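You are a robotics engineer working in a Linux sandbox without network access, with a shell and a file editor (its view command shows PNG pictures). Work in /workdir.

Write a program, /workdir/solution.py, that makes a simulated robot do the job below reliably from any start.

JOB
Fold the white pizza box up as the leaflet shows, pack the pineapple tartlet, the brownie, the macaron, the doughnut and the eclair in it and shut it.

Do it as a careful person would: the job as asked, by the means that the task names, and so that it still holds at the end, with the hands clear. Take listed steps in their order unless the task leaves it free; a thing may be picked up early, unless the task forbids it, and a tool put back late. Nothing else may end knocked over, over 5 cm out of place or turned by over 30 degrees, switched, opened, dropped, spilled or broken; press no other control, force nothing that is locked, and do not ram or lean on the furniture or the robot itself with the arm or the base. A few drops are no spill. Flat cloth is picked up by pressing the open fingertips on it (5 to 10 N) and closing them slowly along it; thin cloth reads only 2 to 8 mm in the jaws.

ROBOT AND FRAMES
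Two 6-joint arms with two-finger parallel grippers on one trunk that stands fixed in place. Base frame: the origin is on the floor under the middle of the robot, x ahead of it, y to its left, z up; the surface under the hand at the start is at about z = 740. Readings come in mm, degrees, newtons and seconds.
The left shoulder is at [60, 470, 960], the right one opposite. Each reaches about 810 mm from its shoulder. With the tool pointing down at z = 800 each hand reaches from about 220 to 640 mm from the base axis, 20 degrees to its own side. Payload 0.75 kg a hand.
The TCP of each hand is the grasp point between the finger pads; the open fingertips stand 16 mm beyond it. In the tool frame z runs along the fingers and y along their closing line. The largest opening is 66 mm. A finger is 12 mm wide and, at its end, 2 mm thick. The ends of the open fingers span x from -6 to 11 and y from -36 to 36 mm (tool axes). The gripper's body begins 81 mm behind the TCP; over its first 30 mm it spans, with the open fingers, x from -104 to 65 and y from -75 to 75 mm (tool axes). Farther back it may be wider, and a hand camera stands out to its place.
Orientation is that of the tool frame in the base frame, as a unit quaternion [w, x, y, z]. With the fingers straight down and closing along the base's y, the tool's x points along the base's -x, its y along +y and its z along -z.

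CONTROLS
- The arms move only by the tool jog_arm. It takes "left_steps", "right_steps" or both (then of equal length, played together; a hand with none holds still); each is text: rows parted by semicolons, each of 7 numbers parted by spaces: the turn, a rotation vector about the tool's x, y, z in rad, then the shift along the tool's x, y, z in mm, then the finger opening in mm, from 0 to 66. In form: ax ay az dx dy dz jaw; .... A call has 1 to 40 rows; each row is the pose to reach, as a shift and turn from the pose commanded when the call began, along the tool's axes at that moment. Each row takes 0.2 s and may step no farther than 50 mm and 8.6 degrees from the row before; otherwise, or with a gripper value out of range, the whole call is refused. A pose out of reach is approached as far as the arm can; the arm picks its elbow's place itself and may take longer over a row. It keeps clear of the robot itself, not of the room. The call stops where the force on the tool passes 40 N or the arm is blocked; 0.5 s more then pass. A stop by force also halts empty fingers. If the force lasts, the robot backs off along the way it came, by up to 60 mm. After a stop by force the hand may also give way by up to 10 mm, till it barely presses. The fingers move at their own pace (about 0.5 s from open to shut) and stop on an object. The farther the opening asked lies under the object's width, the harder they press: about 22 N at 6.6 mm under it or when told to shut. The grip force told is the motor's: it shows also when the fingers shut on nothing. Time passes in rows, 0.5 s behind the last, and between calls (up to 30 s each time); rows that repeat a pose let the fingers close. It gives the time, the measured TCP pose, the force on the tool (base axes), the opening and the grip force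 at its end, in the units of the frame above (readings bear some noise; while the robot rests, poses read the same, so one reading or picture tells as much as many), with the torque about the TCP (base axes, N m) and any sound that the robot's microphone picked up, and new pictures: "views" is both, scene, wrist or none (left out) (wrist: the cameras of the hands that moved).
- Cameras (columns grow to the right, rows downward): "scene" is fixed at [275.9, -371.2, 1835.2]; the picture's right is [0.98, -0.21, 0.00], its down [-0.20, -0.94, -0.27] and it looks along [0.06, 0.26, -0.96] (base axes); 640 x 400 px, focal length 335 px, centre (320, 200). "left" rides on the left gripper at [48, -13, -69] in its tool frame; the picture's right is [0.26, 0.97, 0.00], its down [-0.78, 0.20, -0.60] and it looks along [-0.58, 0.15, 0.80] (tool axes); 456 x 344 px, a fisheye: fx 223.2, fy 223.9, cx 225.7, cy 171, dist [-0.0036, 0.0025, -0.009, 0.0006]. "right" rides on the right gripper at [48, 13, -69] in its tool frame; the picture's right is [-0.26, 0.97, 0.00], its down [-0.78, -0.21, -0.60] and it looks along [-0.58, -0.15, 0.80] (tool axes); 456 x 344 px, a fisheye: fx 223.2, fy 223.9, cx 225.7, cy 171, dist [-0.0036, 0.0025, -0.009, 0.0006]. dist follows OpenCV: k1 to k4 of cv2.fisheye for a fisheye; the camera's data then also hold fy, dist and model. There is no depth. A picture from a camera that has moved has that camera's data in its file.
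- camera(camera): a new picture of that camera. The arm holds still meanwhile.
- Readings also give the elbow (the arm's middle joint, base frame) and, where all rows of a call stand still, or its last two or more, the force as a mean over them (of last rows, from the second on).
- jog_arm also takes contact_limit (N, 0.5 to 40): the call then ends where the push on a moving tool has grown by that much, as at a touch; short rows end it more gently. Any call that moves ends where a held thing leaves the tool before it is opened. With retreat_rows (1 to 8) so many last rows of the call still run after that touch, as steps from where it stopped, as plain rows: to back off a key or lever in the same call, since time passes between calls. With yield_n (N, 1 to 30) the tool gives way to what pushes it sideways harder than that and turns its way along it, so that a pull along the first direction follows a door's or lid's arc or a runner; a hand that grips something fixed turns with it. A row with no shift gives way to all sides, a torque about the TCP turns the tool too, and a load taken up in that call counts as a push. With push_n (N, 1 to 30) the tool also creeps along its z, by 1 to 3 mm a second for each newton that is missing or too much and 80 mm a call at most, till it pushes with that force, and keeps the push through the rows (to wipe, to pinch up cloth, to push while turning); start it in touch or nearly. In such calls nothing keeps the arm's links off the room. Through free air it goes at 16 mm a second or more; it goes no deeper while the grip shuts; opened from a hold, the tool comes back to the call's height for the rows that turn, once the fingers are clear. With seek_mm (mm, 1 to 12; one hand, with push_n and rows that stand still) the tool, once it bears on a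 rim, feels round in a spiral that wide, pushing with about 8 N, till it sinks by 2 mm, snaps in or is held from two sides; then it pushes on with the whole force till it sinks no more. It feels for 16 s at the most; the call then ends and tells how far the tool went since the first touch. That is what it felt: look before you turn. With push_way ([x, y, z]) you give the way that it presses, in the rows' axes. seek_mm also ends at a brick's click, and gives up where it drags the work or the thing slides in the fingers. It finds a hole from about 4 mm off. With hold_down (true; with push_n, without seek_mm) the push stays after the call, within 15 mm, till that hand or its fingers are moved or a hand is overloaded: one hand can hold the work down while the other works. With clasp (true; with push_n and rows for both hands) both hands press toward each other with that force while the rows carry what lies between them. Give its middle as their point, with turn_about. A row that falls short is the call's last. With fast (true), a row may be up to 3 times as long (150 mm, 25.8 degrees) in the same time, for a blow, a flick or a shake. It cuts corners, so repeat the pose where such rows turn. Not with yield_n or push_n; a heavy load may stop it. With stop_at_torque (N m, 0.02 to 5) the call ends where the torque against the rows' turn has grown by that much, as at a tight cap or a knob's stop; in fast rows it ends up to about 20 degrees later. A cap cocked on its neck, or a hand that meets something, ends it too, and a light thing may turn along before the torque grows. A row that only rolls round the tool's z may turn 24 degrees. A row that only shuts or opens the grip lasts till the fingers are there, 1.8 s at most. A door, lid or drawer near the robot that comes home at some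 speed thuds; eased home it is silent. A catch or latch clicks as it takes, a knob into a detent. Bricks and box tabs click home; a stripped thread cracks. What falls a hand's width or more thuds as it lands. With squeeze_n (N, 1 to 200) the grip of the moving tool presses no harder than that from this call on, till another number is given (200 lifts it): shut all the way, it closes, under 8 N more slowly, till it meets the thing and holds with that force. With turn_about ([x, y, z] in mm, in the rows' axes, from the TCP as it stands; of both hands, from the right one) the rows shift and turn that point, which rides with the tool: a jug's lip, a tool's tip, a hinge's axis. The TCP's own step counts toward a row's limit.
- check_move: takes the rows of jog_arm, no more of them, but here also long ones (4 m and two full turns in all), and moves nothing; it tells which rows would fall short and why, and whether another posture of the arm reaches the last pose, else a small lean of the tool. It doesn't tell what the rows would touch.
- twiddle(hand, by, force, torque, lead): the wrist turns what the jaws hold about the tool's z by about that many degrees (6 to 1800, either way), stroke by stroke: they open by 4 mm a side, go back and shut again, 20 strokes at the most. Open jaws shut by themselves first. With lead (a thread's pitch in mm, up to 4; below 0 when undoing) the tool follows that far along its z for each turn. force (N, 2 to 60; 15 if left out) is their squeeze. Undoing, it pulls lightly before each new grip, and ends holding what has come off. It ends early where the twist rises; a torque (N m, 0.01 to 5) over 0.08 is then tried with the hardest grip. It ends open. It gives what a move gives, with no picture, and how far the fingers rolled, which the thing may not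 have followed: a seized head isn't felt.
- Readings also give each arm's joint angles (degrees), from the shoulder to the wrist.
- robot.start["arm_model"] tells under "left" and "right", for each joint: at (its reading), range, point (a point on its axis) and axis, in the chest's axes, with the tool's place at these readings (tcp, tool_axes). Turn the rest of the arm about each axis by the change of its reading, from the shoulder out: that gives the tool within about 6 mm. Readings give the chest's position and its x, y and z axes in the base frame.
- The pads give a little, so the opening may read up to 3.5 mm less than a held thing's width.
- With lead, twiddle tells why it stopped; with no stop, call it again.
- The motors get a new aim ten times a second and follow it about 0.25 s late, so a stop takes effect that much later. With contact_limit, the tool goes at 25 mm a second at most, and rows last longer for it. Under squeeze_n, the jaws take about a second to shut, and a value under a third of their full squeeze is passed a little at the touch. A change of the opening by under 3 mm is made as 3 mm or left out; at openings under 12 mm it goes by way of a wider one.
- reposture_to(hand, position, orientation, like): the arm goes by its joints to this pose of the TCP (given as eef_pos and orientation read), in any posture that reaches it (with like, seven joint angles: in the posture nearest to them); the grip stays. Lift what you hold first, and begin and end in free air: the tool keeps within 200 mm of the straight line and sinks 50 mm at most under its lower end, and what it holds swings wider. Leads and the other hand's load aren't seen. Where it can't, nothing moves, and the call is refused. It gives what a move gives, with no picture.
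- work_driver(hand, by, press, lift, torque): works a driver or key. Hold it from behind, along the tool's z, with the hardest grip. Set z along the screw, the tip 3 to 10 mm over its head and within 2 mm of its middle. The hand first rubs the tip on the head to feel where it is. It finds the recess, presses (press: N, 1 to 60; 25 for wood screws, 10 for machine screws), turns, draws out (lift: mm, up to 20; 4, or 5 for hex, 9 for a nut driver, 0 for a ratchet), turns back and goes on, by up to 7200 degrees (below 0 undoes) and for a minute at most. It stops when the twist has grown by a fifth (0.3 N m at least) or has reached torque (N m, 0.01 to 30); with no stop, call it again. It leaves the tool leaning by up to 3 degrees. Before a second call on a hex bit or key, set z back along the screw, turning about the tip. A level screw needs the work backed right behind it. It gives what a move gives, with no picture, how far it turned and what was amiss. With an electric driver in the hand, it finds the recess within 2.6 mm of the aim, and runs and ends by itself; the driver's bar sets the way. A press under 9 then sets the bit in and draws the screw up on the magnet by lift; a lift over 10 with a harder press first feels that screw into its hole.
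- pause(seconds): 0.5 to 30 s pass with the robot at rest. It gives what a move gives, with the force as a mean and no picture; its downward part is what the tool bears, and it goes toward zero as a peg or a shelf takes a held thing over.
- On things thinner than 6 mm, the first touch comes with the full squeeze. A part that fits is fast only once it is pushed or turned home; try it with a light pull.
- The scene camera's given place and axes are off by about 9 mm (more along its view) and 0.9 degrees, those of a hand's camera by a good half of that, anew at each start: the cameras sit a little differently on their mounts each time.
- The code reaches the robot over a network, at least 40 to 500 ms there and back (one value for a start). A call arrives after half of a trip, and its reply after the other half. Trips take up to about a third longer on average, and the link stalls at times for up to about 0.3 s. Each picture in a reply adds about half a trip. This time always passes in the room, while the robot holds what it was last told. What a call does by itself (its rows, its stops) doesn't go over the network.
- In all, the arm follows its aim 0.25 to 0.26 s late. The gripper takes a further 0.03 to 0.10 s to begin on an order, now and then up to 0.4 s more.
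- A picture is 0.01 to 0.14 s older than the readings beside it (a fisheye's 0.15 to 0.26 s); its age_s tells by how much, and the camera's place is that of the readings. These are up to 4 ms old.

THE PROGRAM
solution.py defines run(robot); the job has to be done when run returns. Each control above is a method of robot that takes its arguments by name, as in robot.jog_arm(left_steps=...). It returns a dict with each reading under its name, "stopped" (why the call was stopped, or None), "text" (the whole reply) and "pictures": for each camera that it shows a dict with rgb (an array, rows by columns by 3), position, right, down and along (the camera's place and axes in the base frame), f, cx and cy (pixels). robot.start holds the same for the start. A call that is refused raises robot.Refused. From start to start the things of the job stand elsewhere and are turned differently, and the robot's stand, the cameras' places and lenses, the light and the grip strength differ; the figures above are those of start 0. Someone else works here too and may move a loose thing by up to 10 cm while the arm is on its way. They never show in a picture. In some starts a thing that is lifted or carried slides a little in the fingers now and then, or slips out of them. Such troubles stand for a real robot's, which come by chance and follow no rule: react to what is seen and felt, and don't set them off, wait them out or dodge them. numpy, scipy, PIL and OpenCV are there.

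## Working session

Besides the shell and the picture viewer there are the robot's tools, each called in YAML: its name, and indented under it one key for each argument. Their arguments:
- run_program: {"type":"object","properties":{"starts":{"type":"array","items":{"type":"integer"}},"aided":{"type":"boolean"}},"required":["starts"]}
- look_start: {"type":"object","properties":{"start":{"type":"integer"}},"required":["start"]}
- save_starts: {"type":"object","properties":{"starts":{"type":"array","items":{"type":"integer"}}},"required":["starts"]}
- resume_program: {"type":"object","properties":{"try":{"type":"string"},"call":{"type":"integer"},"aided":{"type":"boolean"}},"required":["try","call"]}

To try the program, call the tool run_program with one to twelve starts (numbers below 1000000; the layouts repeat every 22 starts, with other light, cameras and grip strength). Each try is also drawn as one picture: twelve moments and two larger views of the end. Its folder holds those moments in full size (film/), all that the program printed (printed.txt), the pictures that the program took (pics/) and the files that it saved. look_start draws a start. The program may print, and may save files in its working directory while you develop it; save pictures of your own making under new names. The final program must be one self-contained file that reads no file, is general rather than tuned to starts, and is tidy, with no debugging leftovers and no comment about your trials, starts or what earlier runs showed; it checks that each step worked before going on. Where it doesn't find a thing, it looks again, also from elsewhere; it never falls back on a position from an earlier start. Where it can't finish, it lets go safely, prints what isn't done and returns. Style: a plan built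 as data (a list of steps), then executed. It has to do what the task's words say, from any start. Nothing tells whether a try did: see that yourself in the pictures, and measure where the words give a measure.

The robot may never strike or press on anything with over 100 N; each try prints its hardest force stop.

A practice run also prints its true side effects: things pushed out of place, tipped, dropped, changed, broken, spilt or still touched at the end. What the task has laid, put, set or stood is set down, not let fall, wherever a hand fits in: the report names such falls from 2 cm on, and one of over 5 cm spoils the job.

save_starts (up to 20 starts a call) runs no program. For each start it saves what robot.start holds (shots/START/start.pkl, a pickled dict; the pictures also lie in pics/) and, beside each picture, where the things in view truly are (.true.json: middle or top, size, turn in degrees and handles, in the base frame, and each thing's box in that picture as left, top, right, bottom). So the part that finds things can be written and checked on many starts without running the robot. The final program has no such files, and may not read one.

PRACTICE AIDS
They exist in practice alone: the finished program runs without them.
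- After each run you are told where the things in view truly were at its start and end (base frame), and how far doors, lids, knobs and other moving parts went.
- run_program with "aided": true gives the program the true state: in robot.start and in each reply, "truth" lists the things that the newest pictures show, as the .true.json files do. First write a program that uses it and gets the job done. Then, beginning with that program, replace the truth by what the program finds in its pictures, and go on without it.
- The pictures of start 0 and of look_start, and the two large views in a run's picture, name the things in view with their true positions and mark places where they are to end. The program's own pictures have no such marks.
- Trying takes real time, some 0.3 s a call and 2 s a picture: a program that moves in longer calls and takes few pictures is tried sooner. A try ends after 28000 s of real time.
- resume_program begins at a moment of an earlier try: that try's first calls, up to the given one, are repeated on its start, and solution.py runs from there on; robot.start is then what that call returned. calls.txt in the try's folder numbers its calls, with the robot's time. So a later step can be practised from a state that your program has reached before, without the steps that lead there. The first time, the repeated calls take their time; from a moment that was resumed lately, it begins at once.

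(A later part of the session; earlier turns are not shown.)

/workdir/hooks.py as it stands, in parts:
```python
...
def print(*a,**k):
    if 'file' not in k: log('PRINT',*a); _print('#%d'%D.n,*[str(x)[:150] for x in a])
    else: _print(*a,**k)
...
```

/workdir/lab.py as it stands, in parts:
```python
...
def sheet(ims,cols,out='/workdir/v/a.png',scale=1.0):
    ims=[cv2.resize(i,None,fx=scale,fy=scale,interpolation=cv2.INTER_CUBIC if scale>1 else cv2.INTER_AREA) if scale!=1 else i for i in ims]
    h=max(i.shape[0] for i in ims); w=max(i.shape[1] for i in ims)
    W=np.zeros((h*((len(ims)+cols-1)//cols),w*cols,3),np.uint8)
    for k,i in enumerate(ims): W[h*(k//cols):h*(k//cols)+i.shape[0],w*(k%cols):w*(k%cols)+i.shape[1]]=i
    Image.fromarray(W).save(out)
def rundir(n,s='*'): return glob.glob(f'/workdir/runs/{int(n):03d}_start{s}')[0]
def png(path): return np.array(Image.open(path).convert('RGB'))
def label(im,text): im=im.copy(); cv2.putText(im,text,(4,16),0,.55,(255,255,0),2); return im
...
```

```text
truly, at the start (base frame, mm): white pizza box middle [420.0, -80.0, 741.0], turned -164.0 degrees; pineapple tartlet middle [509.0, 272.0, 756.0], turned 10.0 degrees; white pizza box inside top [421.0, -81.0, 743.0], turned -164.0 degrees; brownie middle [408.0, 254.0, 755.0], turned 22.0 degrees; macaron middle [500.0, 353.0, 756.0], turned 10.0 degrees; doughnut middle [478.0, 429.0, 754.0], turned 10.0 degrees; eclair middle [388.0, 375.0, 755.0], turned 18.0 degrees; white pizza box right front ear middle [262.0, 13.0, 741.0], turned to -0.0 degrees (shut 90.0, open 0.0); white pizza box front wall middle [384.0, 47.0, 741.0], turned to -0.0 degrees (shut 90.0, open 0.0); white pizza box wall top middle [376.0, 75.0, 741.0], turned to -0.0 degrees (shut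 90.0, open 0.0); white pizza box inner wall middle [368.0, 102.0, 741.0], turned to 0.0 degrees (shut 90.0, open 0.0); white pizza box right side middle [298.0, -115.0, 741.0], turned to 0.0 degrees (shut 90.0, open 0.0); baking tray middle [445.0, 340.0, 746.0], turned 10.0 degrees; white pizza box left front ear middle [506.0, 82.0, 741.0], turned to -0.0 degrees (shut 90.0, open 0.0); white pizza box right back ear middle [334.0, -241.0, 741.0], turned to 0.0 degrees (shut 90.0, open 0.0); white pizza box left side middle [543.0, -45.0, 741.0], turned to 0.0 degrees (shut 90.0, open 0.0)
truly, at the end (base frame, mm): white pizza box inside top [414.0, 7.0, 743.0], turned 179.0 degrees; white pizza box wall top middle [415.0, 112.0, 793.0], turned to 82.3 degrees (shut 90.0, open 0.0); white pizza box front wall middle [416.0, 115.0, 767.0], turned to 89.5 degrees (shut 90.0, open 0.0); white pizza box inner wall middle [415.0, 108.0, 768.0], turned to 96.9 degrees (shut 90.0, open 0.0); baking tray middle [445.0, 340.0, 746.0], turned 10.0 degrees; white pizza box back wall middle [412.0, -98.0, 767.0], turned to 90.2 degrees (shut 90.0, open 0.0); white pizza box lid middle [414.0, 4.0, 789.0], turned to 91.7 degrees (shut 90.0, open 0.0); white pizza box right side middle [313.0, 10.0, 767.0], turned to 91.2 degrees (shut 90.0, open 0.0); white pizza box left side middle [515.0, 7.0, 767.0], turned to 91.0 degrees (shut 90.0, open 0.0); leaflet middle [723.0, 223.0, 873.0], turned -97.0 degrees
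truly, parts that move: white pizza box right front ear turns from 90 (shut) to 0 (open) degrees: -0 at the start, -70.6 to 170.5 on the way, 89.6 at the end; white pizza box front wall turns from 90 (shut) to 0 (open) degrees: -0 at the start, -0.2 to 90.5 on the way, 89.5 at the end; white pizza box wall top turns from 90 (shut) to 0 (open) degrees: -0 at the start, -0 to 97.8 on the way, 82.3 at the end; white pizza box inner wall turns from 90 (shut) to 0 (open) degrees: 0 at the start, 0 to 99.7 on the way, 96.9 at the end; white pizza box right side turns from 90 (shut) to 0 (open) degrees: 0 at the start, 0 to 158.7 on the way, 91.2 at the end; white pizza box left front ear turns from 90 (shut) to 0 (open) degrees: -0 at the start, -73.8 to 167 on the way, 89.6 at the end; white pizza box right back ear turns from 90 (shut) to 0 (open) degrees: 0 at the start, -70.5 to 168.3 on the way, 89.9 at the end; white pizza box left side turns from 90 (shut) to 0 (open) degrees: 0 at the start, 0 to 159.7 on the way, 91 at the end
The box is folded, packed and shut.

start 48: the program ran to its end; ended at 740 s after 327 calls; force stops 0; side effects: none; picture: runs/079_start48/film.png
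truly, at the start (base frame, mm): white pizza box middle [383.0, -135.0, 741.0], turned 151.0 degrees; pineapple tartlet middle [483.0, 260.0, 756.0], turned 17.0 degrees; white pizza box inside top [382.0, -137.0, 743.0], turned 151.0 degrees; brownie middle [386.0, 230.0, 755.0], turned 29.0 degrees; macaron middle [465.0, 339.0, 756.0], turned 17.0 degrees; doughnut middle [434.0, 412.0, 754.0], turned 17.0 degrees; eclair middle [351.0, 348.0, 755.0], turned 25.0 degrees; white pizza box right side middle [272.0, -73.0, 741.0], turned to 0.0 degrees (shut 90.0, open 0.0); white pizza box right front ear middle [336.0, 42.0, 741.0], turned to 0.0 degrees (shut 90.0, open 0.0); white pizza box front wall middle [447.0, -20.0, 741.0], turned to -0.0 degrees (shut 90.0, open 0.0); baking tray middle [413.0, 320.0, 746.0], turned 17.0 degrees; white pizza box wall top middle [461.0, 5.0, 741.0], turned to -0.0 degrees (shut 90.0, open 0.0); white pizza box right back ear middle [208.0, -189.0, 741.0], turned to 0.0 degrees (shut 90.0, open 0.0); white pizza box inner wall middle [475.0, 30.0, 741.0], turned to 0.0 degrees (shut 90.0, open 0.0); white pizza box back wall middle [318.0, -251.0, 741.0], turned to -0.0 degrees (shut 90.0, open 0.0); white pizza box left side middle [494.0, -197.0, 741.0], turned to 0.0 degrees (shut 90.0, open 0.0)
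truly, at the end (base frame, mm): white pizza box wall top middle [415.0, 114.0, 793.0], turned to 86.1 degrees (shut 90.0, open 0.0); white pizza box front wall middle [415.0, 117.0, 767.0], turned to 89.5 degrees (shut 90.0, open 0.0); white pizza box inner wall middle [415.0, 110.0, 768.0], turned to 93.1 degrees (shut 90.0, open 0.0); baking tray middle [413.0, 320.0, 746.0], turned 17.0 degrees; white pizza box back wall middle [415.0, -96.0, 767.0], turned to 89.4 degrees (shut 90.0, open 0.0); white pizza box lid middle [415.0, 5.0, 789.0], turned to 92.4 degrees (shut 90.0, open 0.0); white pizza box right side middle [314.0, 11.0, 767.0], turned to 91.3 degrees (shut 90.0, open 0.0); white pizza box left side middle [517.0, 11.0, 767.0], turned to 90.4 degrees (shut 90.0, open 0.0); leaflet middle [737.0, 129.0, 873.0], turned -88.0 degrees
truly, parts that move: white pizza box right side turns from 90 (shut) to 0 (open) degrees: 0 at the start, 0 to 158.5 on the way, 91.3 at the end; white pizza box right front ear turns from 90 (shut) to 0 (open) degrees: 0 at the start, -70.1 to 172 on the way, 89.6 at the end; white pizza box front wall turns from 90 (shut) to 0 (open) degrees: -0 at the start, -0.2 to 90.5 on the way, 89.5 at the end; white pizza box wall top turns from 90 (shut) to 0 (open) degrees: -0 at the start, -0 to 97.3 on the way, 86.1 at the end; white pizza box right back ear turns from 90 (shut) to 0 (open) degrees: 0 at the start, -70.1 to 167.7 on the way, 89.6 at the end; white pizza box inner wall turns from 90 (shut) to 0 (open) degrees: 0 at the start, 0 to 99.5 on the way, 93.1 at the end; white pizza box back wall turns from 90 (shut) to 0 (open) degrees: -0 at the start, -0.2 to 90.5 on the way, 89.4 at the end; white pizza box left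 side turns from 90 (shut) to 0 (open) degrees: 0 at the start, 0 to 159.4 on the way, 90.4 at the end
The box is folded, packed and shut.

start 49: the program ran to its end; ended at 745 s after 331 calls; force stops 0; side effects: none; picture: runs/079_start49/film.png
truly, at the start (base frame, mm): white pizza box middle [423.0, -127.0, 741.0], turned 156.0 degrees; pineapple tartlet middle [267.0, 257.0, 756.0], turned -90.0 degrees; white pizza box inside top [422.0, -129.0, 743.0], turned 156.0 degrees; brownie middle [267.0, 359.0, 755.0], turned -78.0 degrees; macaron middle [348.0, 251.0, 756.0], turned -90.0 degrees; doughnut middle [427.0, 259.0, 754.0], turned -90.0 degrees; eclair middle [390.0, 357.0, 755.0], turned -82.0 degrees; white pizza box right side middle [307.0, -75.0, 741.0], turned to 0.0 degrees (shut 90.0, open 0.0); white pizza box right front ear middle [361.0, 46.0, 741.0], turned to -0.0 degrees (shut 90.0, open 0.0); white pizza box front wall middle [477.0, -6.0, 741.0], turned to -0.0 degrees (shut 90.0, open 0.0); white pizza box right back ear middle [253.0, -195.0, 741.0], turned to 0.0 degrees (shut 90.0, open 0.0); white pizza box wall top middle [489.0, 20.0, 741.0], turned to -0.0 degrees (shut 90.0, open 0.0); white pizza box inner wall middle [501.0, 46.0, 741.0], turned to 0.0 degrees (shut 90.0, open 0.0); baking tray middle [345.0, 307.0, 746.0], turned -90.0 degrees; white pizza box back wall middle [369.0, -248.0, 741.0], turned to -0.0 degrees (shut 90.0, open 0.0); white pizza box left side middle [539.0, -179.0, 741.0], turned to 0.0 degrees (shut 90.0, open 0.0)
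truly, at the end (base frame, mm): white pizza box inside top [411.0, 11.0, 743.0], turned 179.0 degrees; white pizza box wall top middle [412.0, 116.0, 793.0], turned to 80.1 degrees (shut 90.0, open 0.0); white pizza box front wall middle [412.0, 120.0, 767.0], turned to 89.5 degrees (shut 90.0, open 0.0); white pizza box inner wall middle [412.0, 112.0, 769.0], turned to 99.0 degrees (shut 90.0, open 0.0); baking tray middle [345.0, 307.0, 746.0], turned -90.0 degrees; white pizza box back wall middle [410.0, -94.0, 767.0], turned to 90.5 degrees (shut 90.0, open 0.0); white pizza box lid middle [411.0, 8.0, 789.0], turned to 91.4 degrees (shut 90.0, open 0.0); white pizza box right side middle [310.0, 14.0, 767.0], turned to 91.2 degrees (shut 90.0, open 0.0); white pizza box left side middle [512.0, 12.0, 767.0], turned to 91.2 degrees (shut 90.0, open 0.0); leaflet middle [698.0, 183.0, 873.0], turned -84.0 degrees
truly, parts that move: white pizza box right side turns from 90 (shut) to 0 (open) degrees: 0 at the start, 0 to 158.6 on the way, 91.2 at the end; white pizza box right front ear turns from 90 (shut) to 0 (open) degrees: -0 at the start, -35.5 to 168.5 on the way, 89.6 at the end; white pizza box front wall turns from 90 (shut) to 0 (open) degrees: -0 at the start, -0.1 to 90 on the way, 89.5 at the end; white pizza box right back ear turns from 90 (shut) to 0 (open) degrees: 0 at the start, -70.6 to 168.6 on the way, 90 at the end; white pizza box wall top turns from 90 (shut) to 0 (open) degrees: -0 at the start, -0 to 97.8 on the way, 80.1 at the end; white pizza box inner wall turns from 90 (shut) to 0 (open) degrees: 0 at the start, 0 to 100.8 on the way, 99 at the end; white pizza box back wall turns from 90 (shut) to 0 (open) degrees: -0 at the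 start, -0.2 to 90.5 on the way, 90.5 at the end; white pizza box left side turns from 90 (shut) to 0 (open) degrees: 0 at the start, 0 to 159.7 on the way, 91.2 at the end
The box is folded, packed and shut.

start 50: the program ran to its end; ended at 850 s after 337 calls; force stops 0; side effects: none; picture: runs/079_start50/film.png
truly, at the start (base frame, mm): white pizza box middle [371.0, -109.0, 741.0], turned -177.0 degrees; pineapple tartlet middle [319.0, 292.0, 756.0], turned -105.0 degrees; white pizza box inside top [371.0, -110.0, 743.0], turned -177.0 degrees; brownie middle [346.0, 390.0, 755.0], turned -93.0 degrees; macaron middle [395.0, 264.0, 756.0], turned -105.0 degrees; doughnut middle [473.0, 251.0, 754.0], turned -105.0 degrees; eclair middle [464.0, 355.0, 755.0], turned -97.0 degrees; white pizza box right front ear middle [237.0, 17.0, 741.0], turned to -0.0 degrees (shut 90.0, open 0.0); white pizza box front wall middle [364.0, 24.0, 741.0], turned to -0.0 degrees (shut 90.0, open 0.0); white pizza box wall top middle [362.0, 52.0, 741.0], turned to -0.0 degrees (shut 90.0, open 0.0); white pizza box inner wall middle [361.0, 81.0, 741.0], turned to 0.0 degrees (shut 90.0, open 0.0); baking tray middle [407.0, 319.0, 746.0], turned -105.0 degrees; white pizza box right side middle [244.0, -115.0, 741.0], turned to 0.0 degrees (shut 90.0, open 0.0); white pizza box left front ear middle [491.0, 31.0, 741.0], turned to -0.0 degrees (shut 90.0, open 0.0); white pizza box left side middle [498.0, -102.0, 741.0], turned to 0.0 degrees (shut 90.0, open 0.0); white pizza box right back ear middle [251.0, -247.0, 741.0], turned to 0.0 degrees (shut 90.0, open 0.0)
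truly, at the end (base frame, mm): white pizza box wall top middle [417.0, 113.0, 793.0], turned to 83.6 degrees (shut 90.0, open 0.0); white pizza box front wall middle [417.0, 116.0, 767.0], turned to 89.5 degrees (shut 90.0, open 0.0); white pizza box inner wall middle [417.0, 109.0, 768.0], turned to 95.6 degrees (shut 90.0, open 0.0); baking tray middle [407.0, 319.0, 746.0], turned -105.0 degrees; white pizza box back wall middle [416.0, -97.0, 767.0], turned to 89.9 degrees (shut 90.0, open 0.0); white pizza box lid middle [416.0, 4.0, 789.0], turned to 91.9 degrees (shut 90.0, open 0.0); white pizza box right side middle [316.0, 9.0, 767.0], turned to 91.2 degrees (shut 90.0, open 0.0); white pizza box left side middle [518.0, 9.0, 767.0], turned to 89.7 degrees (shut 90.0, open 0.0); leaflet middle [733.0, 136.0, 873.0], turned -95.0 degrees
truly, parts that move: white pizza box right front ear turns from 90 (shut) to 0 (open) degrees: -0 at the start, -60.3 to 169.5 on the way, 89.6 at the end; white pizza box front wall turns from 90 (shut) to 0 (open) degrees: -0 at the start, -0.2 to 90 on the way, 89.5 at the end; white pizza box wall top turns from 90 (shut) to 0 (open) degrees: -0 at the start, -0 to 96.5 on the way, 83.6 at the end; white pizza box inner wall turns from 90 (shut) to 0 (open) degrees: 0 at the start, 0 to 99.6 on the way, 95.6 at the end; white pizza box right side turns from 90 (shut) to 0 (open) degrees: 0 at the start, 0 to 155.6 on the way, 91.2 at the end; white pizza box left front ear turns from 90 (shut) to 0 (open) degrees: -0 at the start, -57.6 to 169.6 on the way, 89.6 at the end; white pizza box left side turns from 90 (shut) to 0 (open) degrees: 0 at the start, 0 to 155.1 on the way, 89.7 at the end; white pizza box right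 back ear turns from 90 (shut) to 0 (open) degrees: 0 at the start, -60.3 to 169 on the way, 89.6 at the end
The box is folded, packed and shut.

start 51: the program ran to its end; ended at 863 s after 348 calls; force stops 0; side effects: none; picture: runs/079_start51/film.png
truly, at the start (base frame, mm): white pizza box middle [410.0, -76.0, 741.0], turned 152.0 degrees; pineapple tartlet middle [351.0, 369.0, 756.0], turned -161.0 degrees; white pizza box inside top [409.0, -77.0, 743.0], turned 152.0 degrees; brownie middle [448.0, 402.0, 755.0], turned -149.0 degrees; macaron middle [372.0, 291.0, 756.0], turned -161.0 degrees; doughnut middle [405.0, 218.0, 754.0], turned -161.0 degrees; eclair middle [486.0, 285.0, 755.0], turned -153.0 degrees; white pizza box right side middle [298.0, -15.0, 741.0], turned to 0.0 degrees (shut 90.0, open 0.0); white pizza box right back ear middle [236.0, -131.0, 741.0], turned to 0.0 degrees (shut 90.0, open 0.0); white pizza box right front ear middle [361.0, 101.0, 741.0], turned to 0.0 degrees (shut 90.0, open 0.0); white pizza box back wall middle [347.0, -192.0, 741.0], turned to -0.0 degrees (shut 90.0, open 0.0); white pizza box front wall middle [473.0, 41.0, 741.0], turned to -0.0 degrees (shut 90.0, open 0.0); white pizza box wall top middle [487.0, 66.0, 741.0], turned to -0.0 degrees (shut 90.0, open 0.0); white pizza box inner wall middle [500.0, 91.0, 741.0], turned to 0.0 degrees (shut 90.0, open 0.0); baking tray middle [424.0, 312.0, 746.0], turned -161.0 degrees; white pizza box right lid wing middle [182.0, -251.0, 741.0], turned to 0.0 degrees (shut 90.0, open 0.0)
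truly, at the end (base frame, mm): white pizza box inside top [410.0, 11.0, 743.0], turned 180.0 degrees; white pizza box wall top middle [411.0, 116.0, 793.0], turned to 81.2 degrees (shut 90.0, open 0.0); white pizza box front wall middle [411.0, 119.0, 767.0], turned to 89.5 degrees (shut 90.0, open 0.0); white pizza box inner wall middle [411.0, 112.0, 768.0], turned to 97.9 degrees (shut 90.0, open 0.0); baking tray middle [424.0, 312.0, 746.0], turned -161.0 degrees; white pizza box back wall middle [410.0, -94.0, 767.0], turned to 90.1 degrees (shut 90.0, open 0.0); white pizza box lid middle [410.0, 7.0, 789.0], turned to 91.8 degrees (shut 90.0, open 0.0); white pizza box right lid wing middle [315.0, 11.0, 769.0], turned to 94.3 degrees (shut 90.0, open 0.0); white pizza box right side middle [310.0, 13.0, 767.0], turned to 91.3 degrees (shut 90.0, open 0.0); white pizza box left side middle [512.0, 12.0, 767.0], turned to 89.6 degrees (shut 90.0, open 0.0); leaflet middle [724.0, 240.0, 873.0], turned -96.0 degrees
truly, parts that move: white pizza box right side turns from 90 (shut) to 0 (open) degrees: 0 at the start, 0 to 159.4 on the way, 91.3 at the end; white pizza box right back ear turns from 90 (shut) to 0 (open) degrees: 0 at the start, -72.9 to 170.8 on the way, 89.7 at the end; white pizza box right front ear turns from 90 (shut) to 0 (open) degrees: 0 at the start, -73 to 171.4 on the way, 89.6 at the end; white pizza box back wall turns from 90 (shut) to 0 (open) degrees: -0 at the start, -0.1 to 90.5 on the way, 90.1 at the end; white pizza box front wall turns from 90 (shut) to 0 (open) degrees: -0 at the start, -0.2 to 90.5 on the way, 89.5 at the end; white pizza box wall top turns from 90 (shut) to 0 (open) degrees: -0 at the start, -0 to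 97.3 on the way, 81.2 at the end; white pizza box inner wall turns from 90 (shut) to 0 (open) degrees: 0 at the start, 0 to 99.8 on the way, 97.9 at the end; white pizza box right lid wing turns from 90 (shut) to 0 (open) degrees: 0 at the start, 0 to 172 on the way, 94.3 at the end
The box is folded, packed and shut.

start 52: the program ran to its end; ended at 737 s after 313 calls; force stops 0; side effects: none; picture: runs/079_start52/film.png
truly, at the start (base frame, mm): white pizza box middle [409.0, -105.0, 741.0], turned 142.0 degrees; pineapple tartlet middle [312.0, 332.0, 756.0], turned -138.0 degrees; white pizza box inside top [408.0, -106.0, 743.0], turned 142.0 degrees; brownie middle [387.0, 401.0, 755.0], turned -126.0 degrees; macaron middle [362.0, 268.0, 756.0], turned -138.0 degrees; doughnut middle [421.0, 215.0, 754.0], turned -138.0 degrees; eclair middle [469.0, 309.0, 755.0], turned -130.0 degrees; white pizza box right side middle [309.0, -26.0, 741.0], turned to 0.0 degrees (shut 90.0, open 0.0); white pizza box right front ear middle [392.0, 78.0, 741.0], turned to 0.0 degrees (shut 90.0, open 0.0); baking tray middle [401.0, 308.0, 746.0], turned -138.0 degrees; white pizza box right back ear middle [228.0, -129.0, 741.0], turned to 0.0 degrees (shut 90.0, open 0.0); white pizza box front wall middle [491.0, -1.0, 741.0], turned to -0.0 degrees (shut 90.0, open 0.0); white pizza box back wall middle [327.0, -208.0, 741.0], turned to -0.0 degrees (shut 90.0, open 0.0); white pizza box wall top middle [509.0, 22.0, 741.0], turned to -0.0 degrees (shut 90.0, open 0.0); white pizza box inner wall middle [527.0, 44.0, 741.0], turned to 0.0 degrees (shut 90.0, open 0.0); white pizza box left side middle [509.0, -184.0, 741.0], turned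 to 0.0 degrees (shut 90.0, open 0.0)
truly, at the end (base frame, mm): white pizza box wall top middle [425.0, 107.0, 793.0], turned to 80.9 degrees (shut 90.0, open 0.0); white pizza box front wall middle [425.0, 110.0, 767.0], turned to 89.5 degrees (shut 90.0, open 0.0); baking tray middle [401.0, 308.0, 746.0], turned -138.0 degrees; white pizza box inner wall middle [425.0, 103.0, 769.0], turned to 98.2 degrees (shut 90.0, open 0.0); white pizza box back wall middle [412.0, -103.0, 767.0], turned to 89.9 degrees (shut 90.0, open 0.0); white pizza box lid middle [418.0, -1.0, 789.0], turned to 92.0 degrees (shut 90.0, open 0.0); white pizza box right side middle [318.0, 10.0, 767.0], turned to 91.0 degrees (shut 90.0, open 0.0); white pizza box left side middle [520.0, -3.0, 767.0], turned to 90.2 degrees (shut 90.0, open 0.0); leaflet middle [720.0, 177.0, 873.0], turned -82.0 degrees
truly, parts that move: white pizza box right side turns from 90 (shut) to 0 (open) degrees: 0 at the start, 0 to 158.8 on the way, 91 at the end; white pizza box right front ear turns from 90 (shut) to 0 (open) degrees: 0 at the start, -71.1 to 170.4 on the way, 89.6 at the end; white pizza box right back ear turns from 90 (shut) to 0 (open) degrees: 0 at the start, -71.1 to 169 on the way, 89.6 at the end; white pizza box front wall turns from 90 (shut) to 0 (open) degrees: -0 at the start, -0.2 to 90.2 on the way, 89.5 at the end; white pizza box back wall turns from 90 (shut) to 0 (open) degrees: -0 at the start, -0 to 90.5 on the way, 89.9 at the end; white pizza box wall top turns from 90 (shut) to 0 (open) degrees: -0 at the start, -0 to 97.6 on the way, 80.9 at the end; white pizza box inner wall turns from 90 (shut) to 0 (open) degrees: 0 at the start, -1.5 to 99.5 on the way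, 98.2 at the end; white pizza box left side turns from 90 (shut) to 0 (open) degrees: 0 at the start, 0 to 158.9 on the way, 90.2 at the end
The box is folded, packed and shut.
```

```bash
cd /workdir && ls runs | grep 079 && ls runs/079_start41 runs/079_start41/film && cmp solution.py /tmp/solution_079.py && echo same && sed -n 1,80p lab.py
```

```text
079_start41
079_start42
079_start43
079_start44
079_start45
079_start46
079_start47
079_start48
079_start49
079_start50
079_start51
079_start52
runs/079_start41:
calls.txt
film
film.png
pics
printed.txt
solution.py

runs/079_start41/film:
00_0s.png
01_39s.png
02_65s.png
03_105s.png
04_158s.png
05_201s.png
06_296s.png
07_372s.png
08_522s.png
09_715s.png
10_796s.png
11_872s.png
same
"""Offline helpers on top of the core modules."""
import sys,json,pickle,glob,os,time
os.environ.setdefault('OMP_NUM_THREADS','1'); os.environ.setdefault('OPENBLAS_NUM_THREADS','1')
from PIL import Image
for _f in sorted(glob.glob('/workdir/core/*.py')): exec(compile(open(_f).read(),_f,'exec'),globals())
np.set_printoptions(precision=1,suppress=True,linewidth=170)
def start(i): return pickle.load(open(f'/workdir/shots/{i%22}/start.pkl','rb'))
def truth(i):
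    return {t['name'].replace('white pizza ',''):t for c in ['scene','left','right'] for t in json.load(open(f'/workdir/shots/{i%22}/pics/000_{c}.true.json'))['things']}
def true_pose(i): t=truth(i)['box']; return np.array([*t['centre'][:2],t['yaw']%360-180])
def sheet(ims,cols,out='/workdir/v/a.png',scale=1.0):
    ims=[cv2.resize(i,None,fx=scale,fy=scale,interpolation=cv2.INTER_CUBIC if scale>1 else cv2.INTER_AREA) if scale!=1 else i for i in ims]
    h=max(i.shape[0] for i in ims); w=max(i.shape[1] for i in ims)
    W=np.zeros((h*((len(ims)+cols-1)//cols),w*cols,3),np.uint8)
    for k,i in enumerate(ims): W[h*(k//cols):h*(k//cols)+i.shape[0],w*(k%cols):w*(k%cols)+i.shape[1]]=i
    Image.fromarray(W).save(out)
def rundir(n,s='*'): return glob.glob(f'/workdir/runs/{int(n):03d}_start{s}')[0]
def png(path): return np.array(Image.open(path).convert('RGB'))
def label(im,text): im=im.copy(); cv2.putText(im,text,(4,16),0,.55,(255,255,0),2); return im
def draw(picture,pose,angles,col=(255,0,0),im=None,scale=1):
    im=cv2.resize(picture.rgb,None,fx=scale,fy=scale,interpolation=cv2.INTER_CUBIC) if im is None else im
    for o in outlines(pose,angles):
        for a,b in zip(o,np.roll(o,-1,0)):
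            P=np.linspace(a,b,max(2,int(length(a-b)/4))); P=P[(P-picture.eye)@picture.R[:,2]>5]
            for x,y in (picture.project(P)+.5)*scale-.5:
                if 0<=x<im.shape[1]-1 and 0<=y<im.shape[0]-1: im[int(round(y)),int(round(x))]=col
    return im
```

View /workdir/runs/079_start41/film.png

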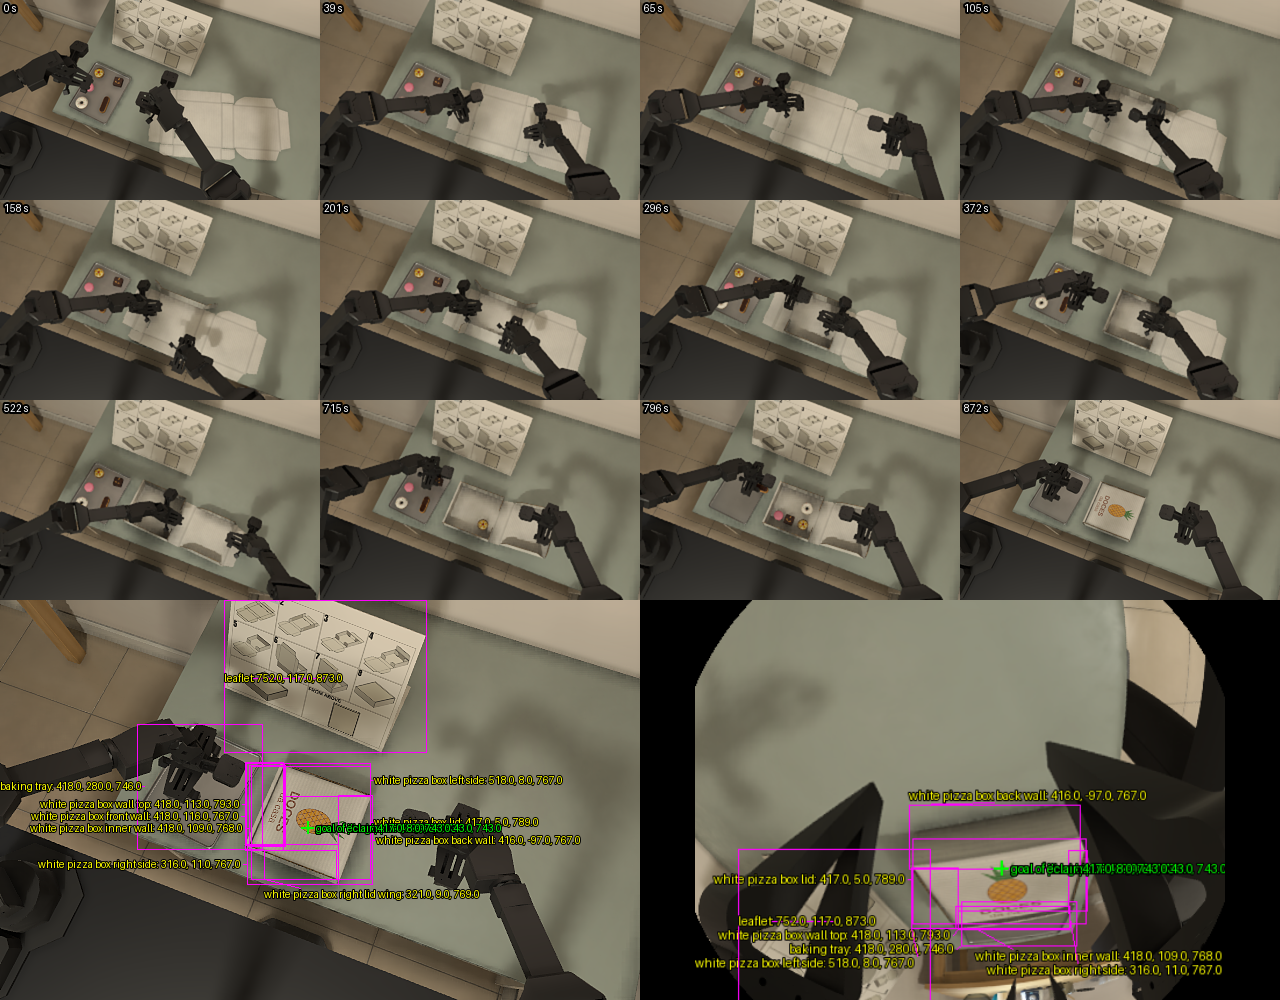

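```bash
cd /workdir && for s in 41 42 46; do echo == $s; cat runs/079_start$s/printed.txt; wc -l runs/079_start$s/calls.txt; ls runs/079_start$s/pics | grep -c png; ls runs/079_start$s/pics | grep png | tail -12; done; python -c "
from PIL import Image
import glob
print(Image.open('runs/079_start41/film.png').size, Image.open('runs/079_start41/film/11_872s.png').size)"
```

```text
== 41
The box is folded, packed and shut.
329 runs/079_start41/calls.txt
114
343_left.png
348_right.png
351_left.png
353_left.png
354_right.png
355_left.png
357_left.png
359_left.png
360_right.png
376_left.png
377_right.png
378_scene.png
== 42
Trouble with "fold up the far side wall": stopped in row 6 (right hand): the force on the tool passed its limit at 40 N (the readings are from after the stop); the commanded pose is now the measured one
The box is folded, packed and shut.
332 runs/079_start42/calls.txt
112
344_left.png
348_right.png
351_left.png
353_left.png
354_right.png
355_left.png
357_left.png
359_left.png
360_right.png
377_left.png
378_right.png
379_scene.png
== 46
Trouble with "fold up the far side wall": stopped in row 3 (left hand): the force on the tool passed its limit at 40 N (the readings are from after the stop); the commanded pose is now the measured one
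The box is folded, packed and shut.
360 runs/079_start46/calls.txt
123
374_left.png
378_right.png
381_left.png
383_left.png
384_right.png
385_left.png
387_left.png
389_left.png
390_right.png
406_left.png
407_right.png
408_scene.png
(1280, 1000) (640, 400)
```

```bash
cd /workdir && cat > /tmp/s.py <<'E'
from lab import *
ims=[]
for s in range(41,53):
    d=rundir(79,s)
    f=sorted(glob.glob(d+'/film/*.png'))[-1]
    ims.append(label(png(f)[90:330,150:470],str(s)))
sheet(ims,4,'/workdir/v/a.png',1.2)
E
cp /tmp/s.py s_tmp.py && python s_tmp.py; rm s_tmp.py; grep -n "PLAN\|def plan\|Step(" solution.py | head -60
```

```text
1:"""Folds the pizza box, packs the five pastries in it and shuts it. The job is the list PLAN at the end.
1659:def plan_view(picture):
1913:class Step(NamedTuple):
1936:PLAN = [
1937:    Step('find the box', find_box, (), bent()),
1938:    Step('fold up the far side wall', fold_wall, (WALL_F,), bent(sideF=65)),
1939:    Step('fold up the near side wall', fold_wall, (WALL_N,), bent(sideN=65)),
1940:    Step('fold in the near back ear', fold_ear, (BACK_N,), bent(backEarN=72)),
1941:    Step('fold in the far back ear', fold_ear, (BACK_F,), bent(backEarF=72)),
1942:    Step('fold in the near front ear', fold_ear, (FRONT_N,), bent(frontEarN=72)),
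1943:    Step('straighten the near side wall', lean_wall, (FRONT_N, 96), bent(sideN=78)),
1944:    Step('fold in the far front ear', fold_ear, (FRONT_F,), bent(frontEarF=72)),
1945:    Step('straighten the far side wall', lean_wall, (FRONT_F, 96), bent(sideF=78)),
1946:    Step('fold up the front wall', raise_front, (), bent(front=25)),
1947:    Step('roll the inner wall over until its tabs click', tuck_front, (), bent(front=80, top=65, inner=75), final=True),
1948:    Step('fold the near wing of the lid', fold_lid_flap, (WING_N, 176), bent(wingN=89.5)),
1949:    Step('fold the far wing of the lid', fold_lid_flap, (WING_F, 176), bent(wingF=89.5)),
1950:    Step('fold the lip of the lid', fold_lid_flap, (LIP, 138), bent(lip=52)),
1951:    Step('look over the flaps', look_at_box, (), bent()),
1952:    Step('lift the lid off the table', lift_lid, (), bent(back=6)),
1953:    Step('fold up the back wall with the lid', raise_back, (), bent(back=16), final=True),
1954:    Step('find the pastries', find_pastries, PASTRIES, bent()),
1955:    *[Step(f'pack the {pastry.name}', pack, (pastry,), packed(pastry)) for pastry in PASTRIES],
1956:    Step('look over the packed box', look_over, (), packed(*PASTRIES)),
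1957:    Step('shut the lid', shut_lid, (), bent(back=82, lid=84)),
1985:    rig, steps, tries, done = Rig(robot), PLAN, Counter(), set()
```

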